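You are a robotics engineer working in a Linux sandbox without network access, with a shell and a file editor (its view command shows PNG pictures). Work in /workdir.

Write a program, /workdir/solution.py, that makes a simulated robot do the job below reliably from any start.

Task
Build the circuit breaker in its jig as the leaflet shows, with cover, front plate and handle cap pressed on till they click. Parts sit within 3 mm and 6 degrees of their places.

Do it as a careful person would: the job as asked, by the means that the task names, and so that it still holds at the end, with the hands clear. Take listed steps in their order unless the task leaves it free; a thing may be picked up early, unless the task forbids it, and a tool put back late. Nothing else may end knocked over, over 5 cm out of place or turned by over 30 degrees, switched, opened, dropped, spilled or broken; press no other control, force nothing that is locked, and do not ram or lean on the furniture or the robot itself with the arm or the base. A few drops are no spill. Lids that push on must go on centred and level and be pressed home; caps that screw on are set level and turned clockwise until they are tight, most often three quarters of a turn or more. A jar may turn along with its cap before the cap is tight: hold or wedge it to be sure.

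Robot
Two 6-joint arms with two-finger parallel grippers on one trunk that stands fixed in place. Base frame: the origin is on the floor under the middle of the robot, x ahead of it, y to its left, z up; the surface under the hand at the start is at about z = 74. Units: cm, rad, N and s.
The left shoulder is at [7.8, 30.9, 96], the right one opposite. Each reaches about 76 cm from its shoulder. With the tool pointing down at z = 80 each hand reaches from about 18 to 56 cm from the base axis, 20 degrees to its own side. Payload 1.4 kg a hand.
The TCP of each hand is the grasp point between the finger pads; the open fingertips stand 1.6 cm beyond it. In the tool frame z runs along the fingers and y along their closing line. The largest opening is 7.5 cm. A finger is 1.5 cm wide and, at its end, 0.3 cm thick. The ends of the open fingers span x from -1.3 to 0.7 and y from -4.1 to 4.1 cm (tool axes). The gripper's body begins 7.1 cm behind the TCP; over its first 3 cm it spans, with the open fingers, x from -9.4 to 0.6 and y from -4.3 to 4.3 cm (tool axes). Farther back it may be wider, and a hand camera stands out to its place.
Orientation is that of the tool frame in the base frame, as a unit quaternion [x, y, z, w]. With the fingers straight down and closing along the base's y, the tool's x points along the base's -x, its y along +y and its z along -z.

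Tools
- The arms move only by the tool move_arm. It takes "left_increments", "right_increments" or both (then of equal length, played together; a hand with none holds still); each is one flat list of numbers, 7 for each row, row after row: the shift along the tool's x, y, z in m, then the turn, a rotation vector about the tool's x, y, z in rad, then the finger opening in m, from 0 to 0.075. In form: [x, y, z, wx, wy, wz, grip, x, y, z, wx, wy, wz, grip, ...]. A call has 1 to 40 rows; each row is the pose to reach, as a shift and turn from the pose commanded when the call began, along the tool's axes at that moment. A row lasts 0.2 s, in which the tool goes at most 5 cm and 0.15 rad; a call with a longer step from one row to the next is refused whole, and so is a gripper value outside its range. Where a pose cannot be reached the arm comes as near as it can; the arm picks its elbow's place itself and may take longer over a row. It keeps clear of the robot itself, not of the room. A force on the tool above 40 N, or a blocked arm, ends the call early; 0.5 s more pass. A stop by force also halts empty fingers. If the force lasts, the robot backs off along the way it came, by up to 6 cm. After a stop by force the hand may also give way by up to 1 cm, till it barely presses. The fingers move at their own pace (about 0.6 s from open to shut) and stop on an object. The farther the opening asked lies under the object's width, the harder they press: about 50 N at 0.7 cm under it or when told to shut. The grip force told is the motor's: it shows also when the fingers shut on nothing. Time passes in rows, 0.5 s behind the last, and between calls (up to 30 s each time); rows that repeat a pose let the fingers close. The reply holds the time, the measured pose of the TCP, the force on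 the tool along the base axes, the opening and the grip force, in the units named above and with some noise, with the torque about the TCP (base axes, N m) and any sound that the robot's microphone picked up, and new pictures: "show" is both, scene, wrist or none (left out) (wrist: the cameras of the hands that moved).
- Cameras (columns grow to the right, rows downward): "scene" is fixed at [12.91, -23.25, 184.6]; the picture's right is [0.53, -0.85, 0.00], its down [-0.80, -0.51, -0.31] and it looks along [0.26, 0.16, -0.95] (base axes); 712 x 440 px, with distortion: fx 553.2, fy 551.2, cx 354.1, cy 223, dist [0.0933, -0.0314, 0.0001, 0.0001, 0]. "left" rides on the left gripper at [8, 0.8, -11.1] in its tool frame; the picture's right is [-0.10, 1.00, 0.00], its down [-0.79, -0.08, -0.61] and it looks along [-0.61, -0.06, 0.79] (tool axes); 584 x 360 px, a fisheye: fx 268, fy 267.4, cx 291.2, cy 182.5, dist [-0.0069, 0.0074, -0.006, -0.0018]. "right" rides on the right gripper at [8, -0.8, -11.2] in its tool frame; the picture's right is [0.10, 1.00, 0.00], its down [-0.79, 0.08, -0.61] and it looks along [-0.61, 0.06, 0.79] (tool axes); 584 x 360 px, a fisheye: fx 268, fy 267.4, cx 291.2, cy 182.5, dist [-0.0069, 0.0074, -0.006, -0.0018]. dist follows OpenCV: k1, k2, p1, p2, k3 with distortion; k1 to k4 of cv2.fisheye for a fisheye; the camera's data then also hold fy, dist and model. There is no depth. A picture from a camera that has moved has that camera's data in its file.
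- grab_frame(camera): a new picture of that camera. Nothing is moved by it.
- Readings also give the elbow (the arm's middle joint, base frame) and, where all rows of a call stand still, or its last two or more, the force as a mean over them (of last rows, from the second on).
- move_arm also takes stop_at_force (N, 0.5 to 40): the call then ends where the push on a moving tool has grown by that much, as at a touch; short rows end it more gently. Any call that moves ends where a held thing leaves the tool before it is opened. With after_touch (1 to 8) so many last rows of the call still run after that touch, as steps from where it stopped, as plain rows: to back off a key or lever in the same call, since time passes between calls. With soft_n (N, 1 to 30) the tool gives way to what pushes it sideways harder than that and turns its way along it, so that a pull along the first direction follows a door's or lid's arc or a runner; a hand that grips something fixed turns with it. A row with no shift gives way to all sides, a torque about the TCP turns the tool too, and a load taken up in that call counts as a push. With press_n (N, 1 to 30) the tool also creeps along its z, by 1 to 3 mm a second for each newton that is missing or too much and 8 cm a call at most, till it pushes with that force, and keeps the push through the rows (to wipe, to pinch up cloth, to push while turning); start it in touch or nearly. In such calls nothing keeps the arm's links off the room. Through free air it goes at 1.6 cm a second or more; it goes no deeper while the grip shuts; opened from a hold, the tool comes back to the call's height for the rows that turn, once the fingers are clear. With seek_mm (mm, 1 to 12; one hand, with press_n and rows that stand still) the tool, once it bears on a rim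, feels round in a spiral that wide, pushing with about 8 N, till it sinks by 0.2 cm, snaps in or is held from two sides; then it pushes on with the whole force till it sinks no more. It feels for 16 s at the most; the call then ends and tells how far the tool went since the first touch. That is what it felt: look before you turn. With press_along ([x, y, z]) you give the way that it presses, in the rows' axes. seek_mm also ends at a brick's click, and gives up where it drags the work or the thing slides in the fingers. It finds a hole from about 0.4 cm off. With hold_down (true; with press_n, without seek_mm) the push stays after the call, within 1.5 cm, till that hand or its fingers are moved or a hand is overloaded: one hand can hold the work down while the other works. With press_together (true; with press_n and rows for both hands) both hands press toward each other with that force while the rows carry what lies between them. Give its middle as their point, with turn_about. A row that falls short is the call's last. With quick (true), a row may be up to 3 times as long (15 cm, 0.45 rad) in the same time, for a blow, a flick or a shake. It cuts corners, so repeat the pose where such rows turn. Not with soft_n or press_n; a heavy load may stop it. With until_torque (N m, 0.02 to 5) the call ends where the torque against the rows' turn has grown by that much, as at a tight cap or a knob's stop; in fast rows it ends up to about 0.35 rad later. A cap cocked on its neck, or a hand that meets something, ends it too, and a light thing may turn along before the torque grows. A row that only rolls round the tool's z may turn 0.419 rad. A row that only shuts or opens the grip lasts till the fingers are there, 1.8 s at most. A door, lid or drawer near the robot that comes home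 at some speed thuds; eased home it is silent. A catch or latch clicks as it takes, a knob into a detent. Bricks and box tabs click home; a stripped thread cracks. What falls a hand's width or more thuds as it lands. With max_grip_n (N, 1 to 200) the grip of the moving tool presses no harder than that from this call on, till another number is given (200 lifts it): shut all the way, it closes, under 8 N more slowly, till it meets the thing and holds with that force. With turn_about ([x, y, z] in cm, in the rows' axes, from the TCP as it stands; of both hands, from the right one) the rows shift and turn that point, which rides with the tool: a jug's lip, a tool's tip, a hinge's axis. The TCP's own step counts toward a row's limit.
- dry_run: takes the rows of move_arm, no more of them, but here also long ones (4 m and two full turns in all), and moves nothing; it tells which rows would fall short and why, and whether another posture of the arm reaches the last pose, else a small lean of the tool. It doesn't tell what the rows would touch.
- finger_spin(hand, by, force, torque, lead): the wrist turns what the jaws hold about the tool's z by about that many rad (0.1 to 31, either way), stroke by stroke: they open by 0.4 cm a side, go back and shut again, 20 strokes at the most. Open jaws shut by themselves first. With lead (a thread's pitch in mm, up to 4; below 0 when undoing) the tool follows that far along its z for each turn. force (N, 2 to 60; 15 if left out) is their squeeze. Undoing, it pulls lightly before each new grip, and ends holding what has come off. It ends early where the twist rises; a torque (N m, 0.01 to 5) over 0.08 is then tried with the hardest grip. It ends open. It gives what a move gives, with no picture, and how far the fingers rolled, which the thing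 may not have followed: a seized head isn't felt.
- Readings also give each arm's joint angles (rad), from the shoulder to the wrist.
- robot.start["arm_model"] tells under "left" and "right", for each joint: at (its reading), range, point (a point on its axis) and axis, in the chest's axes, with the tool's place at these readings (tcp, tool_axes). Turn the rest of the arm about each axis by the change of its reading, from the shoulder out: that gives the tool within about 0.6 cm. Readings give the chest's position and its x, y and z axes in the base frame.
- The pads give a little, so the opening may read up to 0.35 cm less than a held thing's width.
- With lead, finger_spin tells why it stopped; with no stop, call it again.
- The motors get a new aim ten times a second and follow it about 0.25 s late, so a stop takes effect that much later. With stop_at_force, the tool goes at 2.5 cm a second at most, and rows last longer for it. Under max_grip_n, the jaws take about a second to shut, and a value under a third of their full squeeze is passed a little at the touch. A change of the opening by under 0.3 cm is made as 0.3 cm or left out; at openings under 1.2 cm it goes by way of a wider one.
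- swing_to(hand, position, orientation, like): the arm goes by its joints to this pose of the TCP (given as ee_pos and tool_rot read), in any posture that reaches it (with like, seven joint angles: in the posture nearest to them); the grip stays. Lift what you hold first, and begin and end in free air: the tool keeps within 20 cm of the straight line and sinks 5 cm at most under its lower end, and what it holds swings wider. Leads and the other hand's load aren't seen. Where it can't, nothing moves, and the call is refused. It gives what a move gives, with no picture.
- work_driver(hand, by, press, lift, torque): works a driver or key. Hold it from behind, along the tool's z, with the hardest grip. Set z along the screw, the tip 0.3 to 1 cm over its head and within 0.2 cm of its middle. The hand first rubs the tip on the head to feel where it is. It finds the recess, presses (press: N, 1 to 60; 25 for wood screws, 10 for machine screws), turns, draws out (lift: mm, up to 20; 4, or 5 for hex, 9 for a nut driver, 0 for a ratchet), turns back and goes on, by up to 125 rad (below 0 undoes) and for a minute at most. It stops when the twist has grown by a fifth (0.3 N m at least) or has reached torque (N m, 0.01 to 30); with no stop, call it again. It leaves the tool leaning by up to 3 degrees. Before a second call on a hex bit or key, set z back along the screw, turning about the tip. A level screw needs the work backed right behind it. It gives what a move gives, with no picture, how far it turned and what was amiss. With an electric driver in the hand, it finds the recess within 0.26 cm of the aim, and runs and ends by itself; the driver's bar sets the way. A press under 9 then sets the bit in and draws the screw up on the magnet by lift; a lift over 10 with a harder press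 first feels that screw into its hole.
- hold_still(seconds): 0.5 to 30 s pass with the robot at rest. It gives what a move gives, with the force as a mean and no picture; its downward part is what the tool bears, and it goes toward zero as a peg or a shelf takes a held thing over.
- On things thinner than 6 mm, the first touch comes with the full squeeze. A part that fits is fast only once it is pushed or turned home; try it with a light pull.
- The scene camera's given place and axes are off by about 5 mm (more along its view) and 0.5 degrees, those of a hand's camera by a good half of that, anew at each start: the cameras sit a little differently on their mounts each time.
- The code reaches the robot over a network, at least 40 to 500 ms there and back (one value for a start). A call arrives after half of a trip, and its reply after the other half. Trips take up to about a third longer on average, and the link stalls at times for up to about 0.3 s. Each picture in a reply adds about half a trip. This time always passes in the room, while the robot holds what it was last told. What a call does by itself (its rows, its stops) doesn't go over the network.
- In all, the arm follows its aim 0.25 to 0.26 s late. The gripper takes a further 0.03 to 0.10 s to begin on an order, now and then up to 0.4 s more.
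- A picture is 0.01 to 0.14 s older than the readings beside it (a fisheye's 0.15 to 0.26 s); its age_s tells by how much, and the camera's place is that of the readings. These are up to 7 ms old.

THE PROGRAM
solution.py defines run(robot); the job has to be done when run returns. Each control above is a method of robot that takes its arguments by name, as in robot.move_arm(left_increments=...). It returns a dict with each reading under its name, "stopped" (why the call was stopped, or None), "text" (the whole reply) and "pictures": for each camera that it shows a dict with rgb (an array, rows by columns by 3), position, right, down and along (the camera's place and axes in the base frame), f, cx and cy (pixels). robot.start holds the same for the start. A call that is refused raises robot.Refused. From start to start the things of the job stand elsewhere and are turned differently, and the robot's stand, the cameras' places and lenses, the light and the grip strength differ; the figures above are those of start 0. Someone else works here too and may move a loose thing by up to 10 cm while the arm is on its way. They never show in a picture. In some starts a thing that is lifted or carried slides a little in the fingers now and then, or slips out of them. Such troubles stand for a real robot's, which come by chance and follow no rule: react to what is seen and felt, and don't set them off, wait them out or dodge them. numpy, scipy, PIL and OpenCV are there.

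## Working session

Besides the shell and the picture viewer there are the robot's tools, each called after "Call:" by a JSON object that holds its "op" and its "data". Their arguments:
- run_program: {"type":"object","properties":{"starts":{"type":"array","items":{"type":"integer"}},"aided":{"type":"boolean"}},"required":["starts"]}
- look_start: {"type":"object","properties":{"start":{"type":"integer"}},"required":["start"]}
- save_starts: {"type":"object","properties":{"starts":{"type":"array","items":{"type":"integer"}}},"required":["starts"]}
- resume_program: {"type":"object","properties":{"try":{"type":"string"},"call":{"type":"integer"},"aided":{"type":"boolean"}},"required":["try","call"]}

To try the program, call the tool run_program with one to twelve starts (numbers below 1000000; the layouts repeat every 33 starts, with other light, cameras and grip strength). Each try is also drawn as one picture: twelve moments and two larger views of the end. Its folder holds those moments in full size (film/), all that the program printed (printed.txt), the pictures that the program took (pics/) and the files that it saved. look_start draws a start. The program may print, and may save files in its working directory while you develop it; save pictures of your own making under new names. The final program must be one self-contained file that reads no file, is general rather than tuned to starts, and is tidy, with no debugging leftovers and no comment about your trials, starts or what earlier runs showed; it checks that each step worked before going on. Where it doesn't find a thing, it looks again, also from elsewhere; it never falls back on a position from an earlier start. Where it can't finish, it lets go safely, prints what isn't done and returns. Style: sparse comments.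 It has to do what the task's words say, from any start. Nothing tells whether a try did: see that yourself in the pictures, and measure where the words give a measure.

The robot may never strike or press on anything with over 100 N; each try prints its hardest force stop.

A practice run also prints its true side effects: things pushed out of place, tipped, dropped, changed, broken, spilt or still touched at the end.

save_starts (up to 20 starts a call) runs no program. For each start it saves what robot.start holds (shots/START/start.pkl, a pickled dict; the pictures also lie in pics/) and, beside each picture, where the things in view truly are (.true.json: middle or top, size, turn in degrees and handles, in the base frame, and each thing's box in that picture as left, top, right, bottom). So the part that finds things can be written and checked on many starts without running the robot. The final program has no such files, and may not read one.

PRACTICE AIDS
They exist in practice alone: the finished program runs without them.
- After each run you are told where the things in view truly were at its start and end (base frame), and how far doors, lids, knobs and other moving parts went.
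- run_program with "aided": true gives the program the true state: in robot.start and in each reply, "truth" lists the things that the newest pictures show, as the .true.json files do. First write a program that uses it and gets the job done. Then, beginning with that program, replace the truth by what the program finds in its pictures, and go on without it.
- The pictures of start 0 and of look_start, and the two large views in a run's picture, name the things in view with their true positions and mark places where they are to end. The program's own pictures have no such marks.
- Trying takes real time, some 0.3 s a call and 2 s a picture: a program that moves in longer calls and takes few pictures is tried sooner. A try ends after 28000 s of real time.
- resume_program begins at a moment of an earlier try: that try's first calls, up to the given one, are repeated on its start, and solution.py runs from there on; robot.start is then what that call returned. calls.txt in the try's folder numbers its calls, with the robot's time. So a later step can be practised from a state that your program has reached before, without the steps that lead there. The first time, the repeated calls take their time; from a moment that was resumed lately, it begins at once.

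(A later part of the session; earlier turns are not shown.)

Call:
{"op": "run_program", "data": {"starts": [193,194,195,196,197,198,199,212,213,214,215,216]}}

```text
start 193: the program ran to its end; ended at 1609 s after 643 calls; force stops 0; side effects: none; picture: runs/046_start193/film.png
truly, at the start (base frame, cm): fixed contact middle [35.9, -13.8, 75.7], turned -106.0 degrees; splitter pack middle [48.4, 16.9, 76.0], turned -99.0 degrees; trip unit middle [57.0, -23.1, 76.2], turned 138.0 degrees; fixed contact middle [35.6, 3.6, 75.7], turned 108.0 degrees; splitter pack middle [35.4, 17.6, 76.0], turned 119.0 degrees; trip unit middle [60.0, -49.4, 76.2], turned 106.0 degrees; fixed contact middle [53.1, 37.6, 75.7], turned 134.0 degrees; splitter pack middle [61.7, 23.8, 76.0], turned 47.0 degrees; trip unit middle [64.8, -6.3, 76.2], turned -5.0 degrees; contact crossbar middle [51.3, 6.1, 75.3], turned -173.0 degrees; toggle mechanism middle [60.4, 4.4, 77.8], turned -178.0 degrees; alarm switch middle [58.6, -43.2, 75.1], turned 37.0 degrees; shunt release middle [63.8, -22.8, 75.1], turned -140.0 degrees; phase barrier middle [46.1, 24.0, 77.3], turned 0.0 degrees; phase barrier middle [48.7, 24.0, 77.3], turned 0.0 degrees; phase barrier middle [51.3, 24.0, 77.3], turned 0.0 degrees
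truly, at the end (base frame, cm): fixed contact middle [55.2, -10.0, 77.0], turned -90.0 degrees; trip unit middle [44.6, -9.9, 77.5], turned -90.0 degrees; fixed contact middle [55.2, -6.5, 77.0], turned -91.0 degrees; trip unit middle [44.6, -6.6, 77.5], turned -90.0 degrees; fixed contact middle [55.2, -13.4, 77.0], turned -90.0 degrees; trip unit middle [44.6, -13.4, 77.5], turned -90.0 degrees; phase barrier middle [60.1, -11.6, 78.0], turned -90.0 degrees; phase barrier middle [60.1, -8.3, 78.0], turned -90.0 degrees; phase barrier middle [40.0, -8.3, 78.0], turned 90.0 degrees; phase barrier middle [40.0, -11.7, 78.0], turned 90.0 degrees; vented cover middle [50.0, -10.0, 79.3], turned -90.0 degrees; front plate middle [50.0, -10.0, 81.1], turned -90.0 degrees; handle cap middle [49.9, -10.0, 83.1], turned 90.0 degrees
70 TROUBLE the fixed contact is not where it was
The circuit breaker is built.
calls 643 pictures 152 real 2243 cpu 150 MB 273

start 194: the program ran to its end; ended at 1243 s after 485 calls; force stops 0; side effects: none; picture: runs/046_start194/film.png
truly, at the start (base frame, cm): fixed contact middle [53.1, 20.7, 75.7], turned 122.0 degrees; splitter pack middle [30.0, 20.7, 76.0], turned 75.0 degrees; trip unit middle [32.0, 12.3, 76.2], turned -11.0 degrees; fixed contact middle [29.9, 0.0, 75.7], turned 106.0 degrees; splitter pack middle [61.8, -6.3, 76.0], turned 165.0 degrees; trip unit middle [60.6, 1.9, 76.2], turned -75.0 degrees; fixed contact middle [59.8, 12.2, 75.7], turned 4.0 degrees; splitter pack middle [34.6, 39.0, 76.0], turned -104.0 degrees; trip unit middle [48.5, -20.3, 76.2], turned 94.0 degrees; contact crossbar middle [41.4, 11.6, 75.3], turned 70.0 degrees; toggle mechanism middle [62.4, 18.8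, 77.8], turned -4.0 degrees; alarm switch middle [56.8, -30.6, 75.1], turned -149.0 degrees; shunt release middle [49.3, -25.6, 75.1], turned 116.0 degrees; phase barrier middle [41.1, 29.0, 77.3], turned 0.0 degrees; phase barrier middle [43.7, 29.0, 77.3], turned 0.0 degrees; phase barrier middle [46.3, 29.0, 77.3], turned 0.0 degrees
truly, at the end (base frame, cm): fixed contact middle [50.2, -1.7, 77.0], turned -91.0 degrees; trip unit middle [39.5, -5.1, 77.5], turned -90.0 degrees; fixed contact middle [50.2, -5.0, 77.0], turned -90.0 degrees; trip unit middle [39.6, -8.4, 77.5], turned -90.0 degrees; fixed contact middle [50.2, -8.5, 77.0], turned -90.0 degrees; trip unit middle [39.6, -1.7, 77.5], turned -90.0 degrees; toggle mechanism middle [44.7, -5.1, 79.0], turned -90.0 degrees; phase barrier middle [55.1, -3.4, 78.0], turned -90.0 degrees; phase barrier middle [35.0, -3.3, 78.0], turned 90.0 degrees; phase barrier middle [35.0, -6.8, 78.0], turned 90.0 degrees; phase barrier middle [55.1, -6.8, 78.0], turned -90.0 degrees; vented cover middle [45.0, -5.0, 79.3], turned -90.0 degrees; front plate middle [45.0, -5.0, 81.1], turned -89.0 degrees; handle cap middle [45.0, -5.1, 83.1], turned -92.0 degrees
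The circuit breaker is built.
calls 485 pictures 117 real 1774 cpu 117 MB 263

start 195: the program ran to its end; ended at 1266 s after 554 calls; force stops 0; side effects: none; picture: runs/046_start195/film.png
truly, at the start (base frame, cm): fixed contact middle [59.2, 5.6, 75.7], turned -19.0 degrees; splitter pack middle [63.0, -28.6, 76.0], turned 112.0 degrees; trip unit middle [63.1, -34.9, 76.2], turned -165.0 degrees; fixed contact middle [35.6, -19.2, 75.7], turned 119.0 degrees; splitter pack middle [36.9, 4.5, 76.0], turned -109.0 degrees; trip unit middle [52.4, -49.0, 76.2], turned 165.0 degrees; fixed contact middle [58.2, -1.9, 75.7], turned 180.0 degrees; splitter pack middle [37.4, 26.1, 76.0], turned -42.0 degrees; trip unit middle [61.7, -45.2, 76.2], turned -98.0 degrees; contact crossbar middle [36.0, -8.2, 75.3], turned -71.0 degrees; toggle mechanism middle [61.5, 19.1, 77.8], turned -89.0 degrees; alarm switch middle [33.4, -24.7, 75.1], turned 121.0 degrees; shunt release middle [37.0, -41.8, 75.1], turned 3.0 degrees; phase barrier middle [46.1, 19.0, 77.3], turned 0.0 degrees; phase barrier middle [48.7, 19.0, 77.3], turned 0.0 degrees; phase barrier middle [51.3, 19.0, 77.3], turned 0.0 degrees
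truly, at the end (base frame, cm): fixed contact middle [55.2, -18.3, 77.0], turned -90.0 degrees; trip unit middle [44.6, -18.4, 77.5], turned -91.0 degrees; fixed contact middle [55.2, -14.9, 77.0], turned -90.0 degrees; trip unit middle [44.6, -15.0, 77.5], turned -90.0 degrees; fixed contact middle [55.2, -11.6, 77.0], turned -90.0 degrees; trip unit middle [44.5, -11.7, 77.5], turned -90.0 degrees; phase barrier middle [60.1, -16.6, 78.0], turned -90.0 degrees; phase barrier middle [60.1, -13.2, 78.0], turned -90.0 degrees; phase barrier middle [39.9, -13.4, 78.0], turned 90.0 degrees; phase barrier middle [40.0, -16.8, 78.0], turned 90.0 degrees; vented cover middle [50.0, -15.0, 79.3], turned -89.0 degrees; front plate middle [50.0, -15.0, 81.1], turned -89.0 degrees; handle cap middle [50.0, -15.1, 83.1], turned 90.0 degrees
288 TROUBLE the spot for the toggle mechanism is not free
The circuit breaker is built.
calls 554 pictures 134 real 1823 cpu 120 MB 270

start 196: the program ran to its end; ended at 2321 s after 806 calls; force stops 0; side effects: none; picture: runs/046_start196/film.png
truly, at the start (base frame, cm): fixed contact middle [53.1, -0.3, 75.7], turned -22.0 degrees; splitter pack middle [32.9, 2.7, 76.0], turned 55.0 degrees; trip unit middle [55.0, -15.2, 76.2], turned 127.0 degrees; fixed contact middle [41.3, 9.0, 75.7], turned 53.0 degrees; splitter pack middle [53.1, -6.6, 76.0], turned -25.0 degrees; trip unit middle [29.7, -27.5, 76.2], turned -83.0 degrees; fixed contact middle [25.1, -15.6, 75.7], turned -7.0 degrees; splitter pack middle [38.6, 2.2, 76.0], turned 169.0 degrees; trip unit middle [45.0, -38.6, 76.2], turned -180.0 degrees; contact crossbar middle [30.4, 11.3, 75.3], turned -36.0 degrees; toggle mechanism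 middle [48.4, 15.6, 77.8], turned -21.0 degrees; alarm switch middle [23.7, -28.1, 75.1], turned -98.0 degrees; shunt release middle [37.6, -52.1, 75.1], turned -91.0 degrees; phase barrier middle [36.1, 24.0, 77.3], turned 0.0 degrees; phase barrier middle [38.7, 24.0, 77.3], turned 0.0 degrees; phase barrier middle [41.3, 24.0, 77.3], turned 0.0 degrees
truly, at the end (base frame, cm): fixed contact middle [45.1, -6.6, 77.0], turned -90.0 degrees; trip unit middle [34.5, -13.4, 77.5], turned -89.0 degrees; trip unit middle [34.5, -10.1, 77.5], turned -90.0 degrees; trip unit middle [34.5, -6.6, 77.5], turned -90.0 degrees; phase barrier middle [50.0, -11.7, 78.0], turned -90.0 degrees; phase barrier middle [50.0, -8.4, 78.0], turned -90.0 degrees; phase barrier middle [29.9, -11.7, 78.0], turned 90.0 degrees; phase barrier middle [52.3, -7.2, 74.2], turned -1.0 degrees; vented cover middle [40.0, -10.0, 79.3], turned -90.0 degrees; front plate middle [40.0, -10.0, 81.1], turned -90.0 degrees; handle cap middle [39.8, -10.1, 83.1], turned -90.0 degrees
441    DOES NOT SIT
441 TROUBLE the phase barrier is not in its place
452 TROUBLE the phase barrier is not in its place
497    DOES NOT SIT
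581 TROUBLE the phase barrier cannot be taken hold of where it lies
601 TROUBLE the phase barrier cannot be taken hold of where it lies
621 TROUBLE the phase barrier cannot be taken hold of where it lies
641 TROUBLE the phase barrier cannot be taken hold of where it lies
661 TROUBLE the phase barrier cannot be taken hold of where it lies
681 TROUBLE the phase barrier cannot be taken hold of where it lies
701 TROUBLE the phase barrier cannot be taken hold of where it lies
719 TROUBLE the phase barrier is not where it was
745 TROUBLE the fingers missed the phase barrier
765 TROUBLE the phase barrier cannot be taken hold of where it lies
785 TROUBLE the phase barrier cannot be taken hold of where it lies
805 TROUBLE the phase barrier cannot be taken hold of where it lies
Stopped: the phase barrier cannot be taken hold of where it lies. Not fitted: phase barrier.
calls 806 pictures 249 real 3595 cpu 970 MB 274

start 197: the program ran to its end; ended at 2006 s after 759 calls; force stops 0; side effects: none; picture: runs/046_start197/film.png
truly, at the start (base frame, cm): fixed contact middle [53.7, 34.9, 75.7], turned -94.0 degrees; splitter pack middle [39.8, -10.6, 76.0], turned -93.0 degrees; trip unit middle [68.1, -21.5, 76.2], turned -136.0 degrees; fixed contact middle [39.8, -4.3, 75.7], turned 143.0 degrees; splitter pack middle [55.0, 9.6, 76.0], turned 72.0 degrees; trip unit middle [60.8, -18.3, 76.2], turned -71.0 degrees; fixed contact middle [44.7, 14.4, 75.7], turned 120.0 degrees; splitter pack middle [66.0, 12.4, 76.0], turned -122.0 degrees; trip unit middle [41.3, -45.7, 76.2], turned -86.0 degrees; contact crossbar middle [44.5, 40.6, 75.3], turned 73.0 degrees; toggle mechanism middle [57.5, 17.4, 77.8], turned 146.0 degrees; alarm switch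 middle [47.4, -50.1, 75.1], turned -83.0 degrees; shunt release middle [55.7, -35.1, 75.1], turned 24.0 degrees; phase barrier middle [51.1, 29.0, 77.3], turned 0.0 degrees; phase barrier middle [53.7, 29.0, 77.3], turned 0.0 degrees; phase barrier middle [56.3, 29.0, 77.3], turned 0.0 degrees
truly, at the end (base frame, cm): fixed contact middle [60.2, -1.6, 77.0], turned -89.0 degrees; trip unit middle [49.6, -8.3, 77.5], turned -90.0 degrees; fixed contact middle [60.2, -5.0, 77.0], turned -91.0 degrees; trip unit middle [49.6, -1.6, 77.5], turned -89.0 degrees; fixed contact middle [60.2, -8.4, 77.0], turned -90.0 degrees; trip unit middle [49.6, -5.0, 77.5], turned -90.0 degrees; phase barrier middle [65.1, -6.7, 78.0], turned -90.0 degrees; phase barrier middle [65.1, -3.3, 78.0], turned -90.0 degrees; phase barrier middle [45.0, -3.3, 78.0], turned 90.0 degrees; phase barrier middle [45.0, -6.7, 78.0], turned 90.0 degrees; vented cover middle [55.0, -5.0, 79.3], turned -90.0 degrees; front plate middle [55.0, -5.0, 81.1], turned -89.0 degrees; handle cap middle [55.2, -4.9, 83.1], turned -89.0 degrees
66 TROUBLE the fixed contact sits badly in the fingers
351 TROUBLE the spot for the toggle mechanism is not free
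741 TROUBLE the phase barrier does not go in
The circuit breaker is built.
calls 759 pictures 183 real 2949 cpu 269 MB 299

start 198: the program ran to its end; ended at 1830 s after 650 calls; force stops 0; side effects: none; picture: runs/046_start198/film.png
truly, at the start (base frame, cm): fixed contact middle [51.4, -14.5, 75.7], turned -91.0 degrees; splitter pack middle [59.3, -14.2, 76.0], turned -168.0 degrees; trip unit middle [57.8, -6.9, 76.2], turned -110.0 degrees; fixed contact middle [57.0, 8.5, 75.7], turned -5.0 degrees; splitter pack middle [31.7, 38.0, 76.0], turned 139.0 degrees; trip unit middle [54.4, -19.5, 76.2], turned 90.0 degrees; fixed contact middle [45.5, 9.6, 75.7], turned 72.0 degrees; splitter pack middle [40.3, 17.5, 76.0], turned 155.0 degrees; trip unit middle [57.3, -42.5, 76.2], turned -52.0 degrees; contact crossbar middle [41.8, 41.1, 75.3], turned 178.0 degrees; toggle mechanism middle [63.2, 14.4, 77.8], turned 11.0 degrees; alarm switch middle [54.7, -29.4, 75.1], turned 84.0 degrees; shunt release middle [39.7, -35.5, 75.1], turned 71.0 degrees; phase barrier middle [41.1, 29.0, 77.3], turned 0.0 degrees; phase barrier middle [43.7, 29.0, 77.3], turned 0.0 degrees; phase barrier middle [46.3, 29.0, 77.3], turned 0.0 degrees
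truly, at the end (base frame, cm): fixed contact middle [50.2, -8.5, 77.0], turned -90.0 degrees; trip unit middle [39.6, -8.5, 77.5], turned -90.0 degrees; fixed contact middle [50.2, -1.7, 77.0], turned -90.0 degrees; trip unit middle [39.6, -1.7, 77.5], turned -90.0 degrees; fixed contact middle [50.2, -5.1, 77.0], turned -90.0 degrees; trip unit middle [39.6, -5.1, 77.5], turned -90.0 degrees; phase barrier middle [55.1, -3.3, 78.0], turned -90.0 degrees; phase barrier middle [35.0, -3.4, 78.0], turned 90.0 degrees; phase barrier middle [35.0, -6.7, 78.0], turned 90.0 degrees; phase barrier middle [55.1, -6.8, 78.0], turned -90.0 degrees; vented cover middle [45.0, -5.0, 79.3], turned -90.0 degrees; front plate middle [45.0, -5.0, 81.1], turned -90.0 degrees; handle cap middle [45.1, -5.1, 83.1], turned -90.0 degrees
48 TROUBLE the fixed contact slipped out of the fingers
64 TROUBLE the fixed contact is not in its place
331 TROUBLE the trip unit slipped out of the fingers
The circuit breaker is built.
calls 650 pictures 172 real 2518 cpu 174 MB 287

start 199: the program ran to its end; ended at 1668 s after 715 calls; force stops 0; side effects: none; picture: runs/046_start199/film.png
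truly, at the start (base frame, cm): fixed contact middle [55.8, 11.8, 75.7], turned -24.0 degrees; splitter pack middle [38.9, 12.2, 76.0], turned 131.0 degrees; trip unit middle [47.1, -42.1, 76.2], turned -160.0 degrees; fixed contact middle [57.3, -3.7, 75.7], turned -61.0 degrees; splitter pack middle [44.4, 7.0, 76.0], turned -109.0 degrees; trip unit middle [28.5, -18.4, 76.2], turned 156.0 degrees; fixed contact middle [60.4, 23.4, 75.7], turned -97.0 degrees; splitter pack middle [34.0, 17.3, 76.0], turned -95.0 degrees; trip unit middle [53.7, -33.2, 76.2], turned -167.0 degrees; contact crossbar middle [32.2, -1.1, 75.3], turned -112.0 degrees; toggle mechanism middle [43.6, 26.6, 77.8], turned -58.0 degrees; alarm switch middle [26.4, -24.7, 75.1], turned -172.0 degrees; shunt release middle [59.1, -43.5, 75.1], turned -82.0 degrees; phase barrier middle [41.1, 19.0, 77.3], turned 0.0 degrees; phase barrier middle [43.7, 19.0, 77.3], turned 0.0 degrees; phase barrier middle [46.3, 19.0, 77.3], turned 0.0 degrees
truly, at the end (base frame, cm): fixed contact middle [50.2, -14.9, 77.0], turned -90.0 degrees; trip unit middle [39.5, -15.1, 77.5], turned -90.0 degrees; fixed contact middle [50.2, -18.4, 77.0], turned -90.0 degrees; trip unit middle [39.5, -18.5, 77.5], turned -90.0 degrees; fixed contact middle [50.1, -11.6, 77.0], turned -90.0 degrees; trip unit middle [39.6, -11.6, 77.5], turned -90.0 degrees; toggle mechanism middle [44.7, -15.0, 79.0], turned -90.0 degrees; phase barrier middle [55.1, -16.6, 78.0], turned -90.0 degrees; phase barrier middle [55.1, -13.2, 78.0], turned -90.0 degrees; phase barrier middle [35.0, -16.7, 78.0], turned 90.0 degrees; phase barrier middle [35.0, -13.3, 78.0], turned 90.0 degrees; vented cover middle [45.0, -15.0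, 79.3], turned -90.0 degrees; front plate middle [45.0, -15.0, 81.1], turned -89.0 degrees; handle cap middle [44.9, -15.0, 83.1], turned 89.0 degrees
196 TROUBLE the splitter pack slipped out of the fingers
385 TROUBLE the spot for the toggle mechanism is not free
539 TROUBLE the spot for the handle cap is not free
The circuit breaker is built.
calls 715 pictures 182 real 2390 cpu 179 MB 287

start 212: the program ran to its end; ended at 1010 s after 447 calls; force stops 0; side effects: none; picture: runs/046_start212/film.png
truly, at the start (base frame, cm): fixed contact middle [51.1, -0.2, 75.7], turned -28.0 degrees; splitter pack middle [55.7, -12.1, 76.0], turned 72.0 degrees; trip unit middle [55.9, -40.4, 76.2], turned 79.0 degrees; fixed contact middle [26.2, -9.2, 75.7], turned 24.0 degrees; splitter pack middle [55.0, 20.3, 76.0], turned -40.0 degrees; trip unit middle [46.8, -38.1, 76.2], turned -104.0 degrees; fixed contact middle [39.1, -1.6, 75.7], turned -44.0 degrees; splitter pack middle [40.2, 5.9, 76.0], turned 43.0 degrees; trip unit middle [50.2, -28.2, 76.2], turned 149.0 degrees; contact crossbar middle [28.4, 1.2, 75.3], turned 46.0 degrees; toggle mechanism middle [27.0, 11.9, 77.8], turned 143.0 degrees; alarm switch middle [25.8, -15.7, 75.1], turned -146.0 degrees; shunt release middle [50.5, -52.7, 75.1], turned -12.0 degrees; phase barrier middle [36.1, 19.0, 77.3], turned 0.0 degrees; phase barrier middle [38.7, 19.0, 77.3], turned 0.0 degrees; phase barrier middle [41.3, 19.0, 77.3], turned 0.0 degrees
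truly, at the end (base frame, cm): fixed contact middle [45.2, -18.5, 77.0], turned -89.0 degrees; trip unit middle [34.6, -18.5, 77.5], turned -89.0 degrees; fixed contact middle [45.2, -11.6, 77.0], turned -90.0 degrees; trip unit middle [34.6, -15.1, 77.5], turned -90.0 degrees; fixed contact middle [45.2, -15.1, 77.0], turned -90.0 degrees; trip unit middle [34.6, -11.7, 77.5], turned -90.0 degrees; toggle mechanism middle [39.8, -15.1, 79.0], turned -90.0 degrees; phase barrier middle [50.1, -16.7, 78.0], turned -90.0 degrees; phase barrier middle [50.1, -13.3, 78.0], turned -90.0 degrees; phase barrier middle [30.0, -16.8, 78.0], turned 90.0 degrees; phase barrier middle [30.0, -13.4, 78.0], turned 90.0 degrees; vented cover middle [40.0, -15.0, 79.3], turned -90.0 degrees; front plate middle [40.0, -15.0, 81.1], turned -90.0 degrees; handle cap middle [40.0, -15.1, 83.1], turned 89.0 degrees
85 TROUBLE the fixed contact slipped out of the fingers
The circuit breaker is built.
calls 447 pictures 110 real 1468 cpu 104 MB 264

start 213: the program ran to its end; ended at 1255 s after 568 calls; force stops 0; side effects: none; picture: runs/046_start213/film.png
truly, at the start (base frame, cm): fixed contact middle [39.4, 1.5, 75.7], turned -110.0 degrees; splitter pack middle [52.7, -4.3, 76.0], turned -162.0 degrees; trip unit middle [41.4, -47.7, 76.2], turned 64.0 degrees; fixed contact middle [45.8, 28.0, 75.7], turned -145.0 degrees; splitter pack middle [64.9, 6.0, 76.0], turned 57.0 degrees; trip unit middle [54.9, -19.3, 76.2], turned -50.0 degrees; fixed contact middle [52.5, 9.0, 75.7], turned 155.0 degrees; splitter pack middle [28.4, -6.5, 76.0], turned -158.0 degrees; trip unit middle [47.1, -29.9, 76.2], turned -77.0 degrees; contact crossbar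 middle [28.2, 2.2, 75.3], turned -146.0 degrees; toggle mechanism middle [46.8, -0.4, 77.8], turned 162.0 degrees; alarm switch middle [54.7, -27.1, 75.1], turned 32.0 degrees; shunt release middle [38.0, -57.6, 75.1], turned -155.0 degrees; phase barrier middle [36.1, 19.0, 77.3], turned 0.0 degrees; phase barrier middle [38.7, 19.0, 77.3], turned 0.0 degrees; phase barrier middle [41.3, 19.0, 77.3], turned 0.0 degrees
truly, at the end (base frame, cm): fixed contact middle [45.2, -15.1, 77.0], turned -90.0 degrees; trip unit middle [34.6, -11.7, 77.5], turned -90.0 degrees; fixed contact middle [45.2, -18.5, 77.0], turned -90.0 degrees; trip unit middle [34.6, -18.5, 77.5], turned -89.0 degrees; fixed contact middle [45.2, -11.7, 77.0], turned -90.0 degrees; trip unit middle [34.6, -15.0, 77.5], turned -90.0 degrees; toggle mechanism middle [39.8, -15.0, 79.0], turned -90.0 degrees; phase barrier middle [50.1, -16.7, 78.0], turned -90.0 degrees; phase barrier middle [50.1, -13.3, 78.0], turned -90.0 degrees; phase barrier middle [30.0, -16.7, 78.0], turned 90.0 degrees; phase barrier middle [30.0, -13.3, 78.0], turned 90.0 degrees; vented cover middle [40.0, -15.0, 79.3], turned -90.0 degrees; front plate middle [40.0, -15.0, 81.1], turned -90.0 degrees; handle cap middle [40.1, -15.0, 83.1], turned 90.0 degrees
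113 TROUBLE the fixed contact is not where it was
The circuit breaker is built.
calls 568 pictures 131 real 1840 cpu 122 MB 263

start 214: the program ran to its end; ended at 1827 s after 740 calls; force stops 0; side effects: none; picture: runs/046_start214/film.png
truly, at the start (base frame, cm): fixed contact middle [51.4, 11.5, 75.7], turned 31.0 degrees; splitter pack middle [52.2, 4.7, 76.0], turned -150.0 degrees; trip unit middle [29.7, -20.1, 76.2], turned 122.0 degrees; fixed contact middle [59.1, -8.2, 75.7], turned 172.0 degrees; splitter pack middle [51.2, -0.9, 76.0], turned 36.0 degrees; trip unit middle [57.5, -33.9, 76.2], turned -61.0 degrees; fixed contact middle [45.1, 0.1, 75.7], turned 38.0 degrees; splitter pack middle [60.5, 12.0, 76.0], turned -64.0 degrees; trip unit middle [50.3, -45.6, 76.2], turned -134.0 degrees; contact crossbar middle [36.4, 8.6, 75.3], turned -64.0 degrees; toggle mechanism middle [64.4, 23.2, 77.8], turned 8.0 degrees; alarm switch middle [29.9, -42.4, 75.1], turned -171.0 degrees; shunt release middle [30.0, -47.7, 75.1], turned -86.0 degrees; phase barrier middle [41.1, 19.0, 77.3], turned 0.0 degrees; phase barrier middle [43.7, 19.0, 77.3], turned 0.0 degrees; phase barrier middle [46.3, 19.0, 77.3], turned 0.0 degrees
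truly, at the end (base frame, cm): fixed contact middle [50.2, -11.7, 77.0], turned -90.0 degrees; trip unit middle [39.6, -11.7, 77.5], turned -90.0 degrees; fixed contact middle [50.2, -18.5, 77.0], turned -90.0 degrees; trip unit middle [39.5, -18.5, 77.5], turned -90.0 degrees; fixed contact middle [50.2, -15.0, 77.0], turned -90.0 degrees; trip unit middle [39.6, -15.0, 77.5], turned -92.0 degrees; toggle mechanism middle [44.7, -15.0, 79.0], turned -90.0 degrees; phase barrier middle [55.1, -16.7, 78.0], turned -90.0 degrees; phase barrier middle [55.1, -13.3, 78.0], turned -90.0 degrees; phase barrier middle [35.0, -16.7, 78.0], turned 90.0 degrees; phase barrier middle [35.0, -13.4, 78.0], turned 90.0 degrees; vented cover middle [45.0, -15.0, 79.3], turned -90.0 degrees; front plate middle [45.0, -15.0, 81.1], turned -90.0 degrees; handle cap middle [45.0, -15.0, 83.1], turned -89.0 degrees
50 TROUBLE the fixed contact sits badly in the fingers
64 TROUBLE the fixed contact slipped out of the fingers
212 TROUBLE the splitter pack is not where it was
310 TROUBLE the splitter pack slipped out of the fingers
326 TROUBLE the splitter pack is not in its place
The circuit breaker is built.
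calls 740 pictures 196 real 2549 cpu 192 MB 290

start 215: the program ran to its end; ended at 1489 s after 559 calls; force stops 0; side effects: none; picture: runs/046_start215/film.png
truly, at the start (base frame, cm): fixed contact middle [29.9, -6.7, 75.7], turned -42.0 degrees; splitter pack middle [42.7, 21.6, 76.0], turned 155.0 degrees; trip unit middle [57.9, -13.5, 76.2], turned 30.0 degrees; fixed contact middle [60.2, -1.0, 75.7], turned 160.0 degrees; splitter pack middle [45.4, 15.4, 76.0], turned 163.0 degrees; trip unit middle [46.4, -34.1, 76.2], turned -62.0 degrees; fixed contact middle [43.6, 8.4, 75.7], turned -170.0 degrees; splitter pack middle [59.0, 22.8, 76.0], turned -60.0 degrees; trip unit middle [62.2, -39.2, 76.2], turned 9.0 degrees; contact crossbar middle [53.5, 12.9, 75.3], turned 114.0 degrees; toggle mechanism middle [36.6, 19.0, 77.8], turned -119.0 degrees; alarm switch middle [59.7, -25.0, 75.1], turned -109.0 degrees; shunt release middle [32.3, -13.7, 75.1], turned 0.0 degrees; phase barrier middle [41.1, 29.0, 77.3], turned 0.0 degrees; phase barrier middle [43.7, 29.0, 77.3], turned 0.0 degrees; phase barrier middle [46.3, 29.0, 77.3], turned 0.0 degrees
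truly, at the end (base frame, cm): fixed contact middle [50.2, -5.0, 77.0], turned -90.0 degrees; trip unit middle [39.6, -1.6, 77.5], turned -90.0 degrees; fixed contact middle [50.2, -8.4, 77.0], turned -90.0 degrees; trip unit middle [39.6, -4.9, 77.5], turned -90.0 degrees; fixed contact middle [50.2, -1.6, 77.0], turned -91.0 degrees; trip unit middle [39.6, -8.5, 77.5], turned -90.0 degrees; phase barrier middle [35.0, -3.3, 78.0], turned 90.0 degrees; phase barrier middle [35.0, -6.7, 78.0], turned 90.0 degrees; phase barrier middle [55.1, -3.3, 78.0], turned -90.0 degrees; phase barrier middle [55.1, -6.7, 78.0], turned -90.0 degrees; vented cover middle [45.0, -5.0, 79.3], turned -90.0 degrees; front plate middle [45.0, -5.0, 81.1], turned -90.0 degrees; handle cap middle [45.0, -5.0, 83.1], turned -90.0 degrees
61 TROUBLE the fixed contact is not where it was
349 TROUBLE something stands next to the alarm switch
The circuit breaker is built.
calls 559 pictures 147 real 2023 cpu 127 MB 263

start 216: the program ran to its end; ended at 1405 s after 582 calls; force stops 0; side effects: none; picture: runs/046_start216/film.png
truly, at the start (base frame, cm): fixed contact middle [55.3, -24.0, 75.7], turned -52.0 degrees; splitter pack middle [41.1, 17.9, 76.0], turned -172.0 degrees; trip unit middle [52.7, -37.0, 76.2], turned 69.0 degrees; fixed contact middle [48.2, -18.2, 75.7], turned 152.0 degrees; splitter pack middle [46.0, 13.7, 76.0], turned 104.0 degrees; trip unit middle [59.9, -0.2, 76.2], turned 146.0 degrees; fixed contact middle [55.4, 12.9, 75.7], turned 72.0 degrees; splitter pack middle [53.8, 32.7, 76.0], turned -148.0 degrees; trip unit middle [60.7, -9.9, 76.2], turned 103.0 degrees; contact crossbar middle [31.1, -0.2, 75.3], turned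 102.0 degrees; toggle mechanism middle [63.7, 33.2, 77.8], turned -147.0 degrees; alarm switch middle [28.2, -16.5, 75.1], turned -176.0 degrees; shunt release middle [42.5, -35.4, 75.1], turned -79.0 degrees; phase barrier middle [41.1, 29.0, 77.3], turned 0.0 degrees; phase barrier middle [43.7, 29.0, 77.3], turned 0.0 degrees; phase barrier middle [46.3, 29.0, 77.3], turned 0.0 degrees
truly, at the end (base frame, cm): fixed contact middle [50.2, -1.6, 77.0], turned -90.0 degrees; trip unit middle [39.6, -4.9, 77.5], turned -90.0 degrees; fixed contact middle [50.2, -5.0, 77.0], turned -90.0 degrees; trip unit middle [39.6, -8.4, 77.5], turned -90.0 degrees; fixed contact middle [50.2, -8.4, 77.0], turned -89.0 degrees; trip unit middle [39.6, -1.6, 77.5], turned -90.0 degrees; toggle mechanism middle [44.7, -5.1, 79.0], turned -90.0 degrees; phase barrier middle [35.0, -3.3, 78.0], turned 90.0 degrees; phase barrier middle [35.0, -6.7, 78.0], turned 90.0 degrees; phase barrier middle [55.1, -6.7, 78.0], turned -90.0 degrees; phase barrier middle [55.1, -3.3, 78.0], turned -90.0 degrees; vented cover middle [45.0, -5.0, 79.3], turned -90.0 degrees; front plate middle [45.0, -5.0, 81.1], turned -90.0 degrees; handle cap middle [45.0, -5.1, 83.1], turned 90.0 degrees
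50 TROUBLE the fixed contact sits badly in the fingers
179 TROUBLE the splitter pack is not where it was
The circuit breaker is built.
calls 582 pictures 148 real 2020 cpu 127 MB 267
```

```bash
cd /workdir && awk '$1>=395 && $1<=600' runs/046_start196/say.txt | grep -v 'rehearsed\|solved\|MARK\|   jig\|  at \|still \|host' | cut -c1-190 | head -150
```

```text
398    sight 0.85+0.79 [ 0.13 -0.1   0.08] -0.5
400    grip 0.37 of 0.28
407    side 0.60 [-0.5   0.   -0.11] [ 0. -1.  0.]
408    peck [-0.13  0.14  2.16] [0.23 0.25 0.25] 2.56 [ 0.  -0.8  0.4] False
409    peck [0.16 0.07 1.82] [ 0.25 -0.7   0.35] 0.90 [ 2.  -2.7  6.3] False
409    aim [-0. -0.] through 0.00 drop 0.00
412    side 0.58 [ 0.15  0.   -0.05] [0. 1. 0.]
413    peck [0.04 0.05 2.36] [0.13 0.19 0.29] 2.56 [ 1.6 -1.2  0.7] False
414    peck [0.12 0.08 1.82] [ 0.13 -0.28  0.39] 0.90 [ 2.3 -3.4  6.2] False
414    aim [ 0.03 -0.03] through 0.00 drop 0.00
416    side 0.59 [-0.1   0.    0.05] [0. 2. 0.]
417    peck [-0.09  0.04  1.93] [0.28 0.56 0.1 ] 2.56 [ 3.3 -4.   0.7] False
418    peck [-0.1   0.08  1.81] [0.45 0.08 0.  ] 0.90 [ 2.5 -3.1  7.2] False
418    aim [-0.02 -0.04] through 0.00 drop 0.00
420    side 0.59 [0.  0.  0.1] [0. 1. 0.]
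421    peck [-0.07  0.08  2.05] [0.35 0.3  0.34] 2.56 [ 4.7 -4.3  0.6] False
422    peck [0.03 0.14 1.8 ] [ 0.51 -0.02  0.25] 0.90 [ 3.  -2.8  4.7] False
422    aim [ 0.03 -0.08] through 0.00 drop 0.00
425    side 0.58 [-0.1  0.   0.1] [0. 1. 0.]
426    peck [-0.2   0.23  1.89] [0.69 0.75 0.1 ] 2.56 [ 3.1 -3.3  1.5] False
427    peck [-0.2   0.26  1.74] [0.85 0.42 0.  ] 0.90 [ 2.7 -3.5  8.6] False
427    aim [ 0.08 -0.13] through 0.00 drop 0.00
429    side 0.55 [-0.3   0.    0.11] [0.  2.5 0. ]
430    peck [ 0.06 -0.19  2.56] [0.13 0.35 0.01] 2.56 [ 0.7 -0.4 -0.1] False
431    peck [ 0.08 -0.13  0.88] [-0.03  0.19  0.21] 0.90 [ 1.5 -0.5  1.3] False
432    peck [ 0.16 -0.25  0.17] [-0.46 -0.04  0.09] -0.26 [-0.3  0.   1.1] False
433    peck [ 0.33 -0.43 -0.61] [-0.72 -0.41  0.25] -1.41 [ 0.7 -0.3  2.4] False
433    aim [ 0.07 -0.07] through 0.61 drop 0.00
433    end [ 0.49 -1.02 -0.34]
437    side sits 0.14 [-0.89  0.   -1.36] [  0. -12.   0.]
441    sits 0.53 66
441    off [-1.42 -1.1   1.43] [ 6.64  4.99 -3.51] misfit 392.5
441    DOES NOT SIT
441 TROUBLE the phase barrier is not in its place
445    sits 0.15 74
447    sits 0.16 72
449    sits 0.41 66
452    sits 0.08 75
452 TROUBLE the phase barrier is not in its place
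459    stray phase barrier 0.85 190 [51.12 -5.88 75.34] [ 0.37 -0.93 -0.07]
459    looked; missing []
470    astray phase barrier 1.80 [51.13 -5.88 75.34] [-0.36 -0.93  0.08] | 1.79 [51.13 -5.88 75.34] [0.36 0.93 0.08] | 1.79 [51.13 -5.88 75.34] [ 0.36 -0.93 -0.08] | 1.79 [51.13 -5.88 75.35]
470    spine [-1.   0.  -1.5 -2.5]
470 phase barrier [10.03  1.7   1.31] phas [38. 25.] Ry40/40=4.7
474    sight 0.99+0.70 [-0.07 -0.23  0.23] 0.4
476    grip 0.37 of 0.28
482    side 0.87 [0.04 0.   0.25] [ 0.  -2.5  0. ]
483    peck [-0.02 -0.05  2.48] [-0.23  0.46 -0.04] 2.56 [-0.2 -0.4  0.5] False
484    peck [ 0.04 -0.04  1.  ] [-0.12  0.2   0.  ] 0.84 [ 0.  -0.1  1.3] False
485    peck [ 0.06 -0.02  0.53] [-0.05  0.09  0.15] -0.32 [-2.  -0.7  6. ] False
485    aim [-0. -0.] through 0.99 drop 0.00
485    end [ 0.08 -0.04  0.64]
489    side sits 0.19 [0.05 0.   0.9 ] [0. 3. 0.]
493    sits 0.67 76
493    off [ 0.16 -0.01  0.43] [-0.49  2.12 -2.9 ] misfit 17.7
495    sits 0.85 73
495    off [0.07 0.01 0.51] [ 0.4   2.48 -2.66] misfit 26.5
497    sits 0.60 78
497    off [-0.   -0.07  0.56] [-0.88  1.79 -2.01] misfit 37.8
497    DOES NOT SIT
502    pressed 8 [1.1 1.5 6.3] False
507    side sits 0.39 [0.05 0.   0.2 ] [0. 1. 0.]
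507 phase barrier [-10.03   1.7    1.31] phas [40. 25.] Ly0/0=0.6
511    sight 1.13+0.76 [0.13 0.21 0.24] 0.3
513    grip 0.29 of 0.28
519    side 0.55 [-0.06  0.    0.15] [ 0. -4.  0.]
520    peck [ 0.01 -0.04  2.64] [-0.03  0.01  0.15] 2.56 [-0.3  0.1  0.4] False
521    peck [-0.08  0.09  1.5 ] [0.2  0.14 0.15] 1.41 [0.8 0.4 1.7] False
522    peck [-0.07  0.08  0.37] [0.2  0.15 0.15] 0.26 [ 1.2 -0.3  0.9] False
523    peck [-0.09  0.08 -0.12] [0.09 0.14 0.15] -0.90 [ 0.6 -1.4  6. ] False
523    aim [-0. -0.] through 0.99 drop 0.00
523    end [0.1  0.03 0.08]
528    side sits 0.26 [0.01 0.   0.15] [0. 3. 0.]
532    sits 0.57 114
532    off [-0.01  0.04 -0.15] [1.02 2.93 0.19] misfit 2.7
532 phase barrier [-10.03  -1.7    1.31] phas [30. -8.] Ry0/0=0.5
538    grip 0.29 of 0.28
544    side 0.75 [-0.1   0.    0.05] [0. 2. 0.]
545    peck [-0.01  0.04  2.56] [-0.   -0.03 -0.01] 2.56 [-1.1 -0.1  0.5] False
546    peck [0.06 0.09 1.97] [ 0.11 -0.14 -0.13] 1.41 [-0.7 -0.7  4.8] False
546    aim [-0. -0.] through 0.00 drop 0.00
550    side 0.75 [ 0.05  0.   -0.  ] [0. 1. 0.]
551    peck [0.05 0.03 2.46] [-0.17 -0.08 -0.12] 2.56 [-0.1  0.6  0.6] False
552    peck [0.09 0.09 1.96] [ 0.05 -0.19 -0.01] 1.41 [-0.9 -1.6  4. ] False
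552    aim [ 0.   -0.05] through 0.00 drop 0.00
554    side 0.76 [0. 0. 0.] [0.  0.5 0. ]
555    peck [0.06 0.09 2.47] [ 0.17  0.03 -0.01] 2.56 [-0.4  0.3  1.2] False
556    peck [-0.04  0.08  1.4 ] [ 0.39 -0.08  0.11] 1.41 [ 0.2 -0.7  0.8] False
557    peck [-0.04  0.1   0.28] [0.39 0.04 0.11] 0.26 [-0.3  0.   1.6] False
558    peck [-0.07  0.09 -0.1 ] [ 0.16  0.04 -0.01] -0.90 [0.1 0.5 6.9] False
558    aim [-0.05 -0.05] through 0.99 drop 0.00
558    end [-0.07  0.04 -0.05]
562    side sits 0.28 [ 0.05  0.   -0.1 ] [0. 2. 0.]
566    sits 0.55 100
566    off [0.24 0.02 0.15] [-2.51  2.62 -0.34] misfit 5.2
581    astray phase barrier 1.82 [51.9  -5.88 74.16] [0.   1.   0.02] | 1.82 [51.9  -5.88 74.16] [ 0.   -1.   -0.02] | 1.62 [51.81 -5.91 74.51] [-0.07 -1.   -0.01] | 1.62 [51.81 -5.91 74.51]
581    spine [-0.5  0.   0.  -1.4]
581 TROUBLE the phase barrier cannot be taken hold of where it lies
588    stray phase barrier 0.95 128 [51.83 -5.93 74.39] [-0.04 -1.   -0.04]
588    looked; missing []
```

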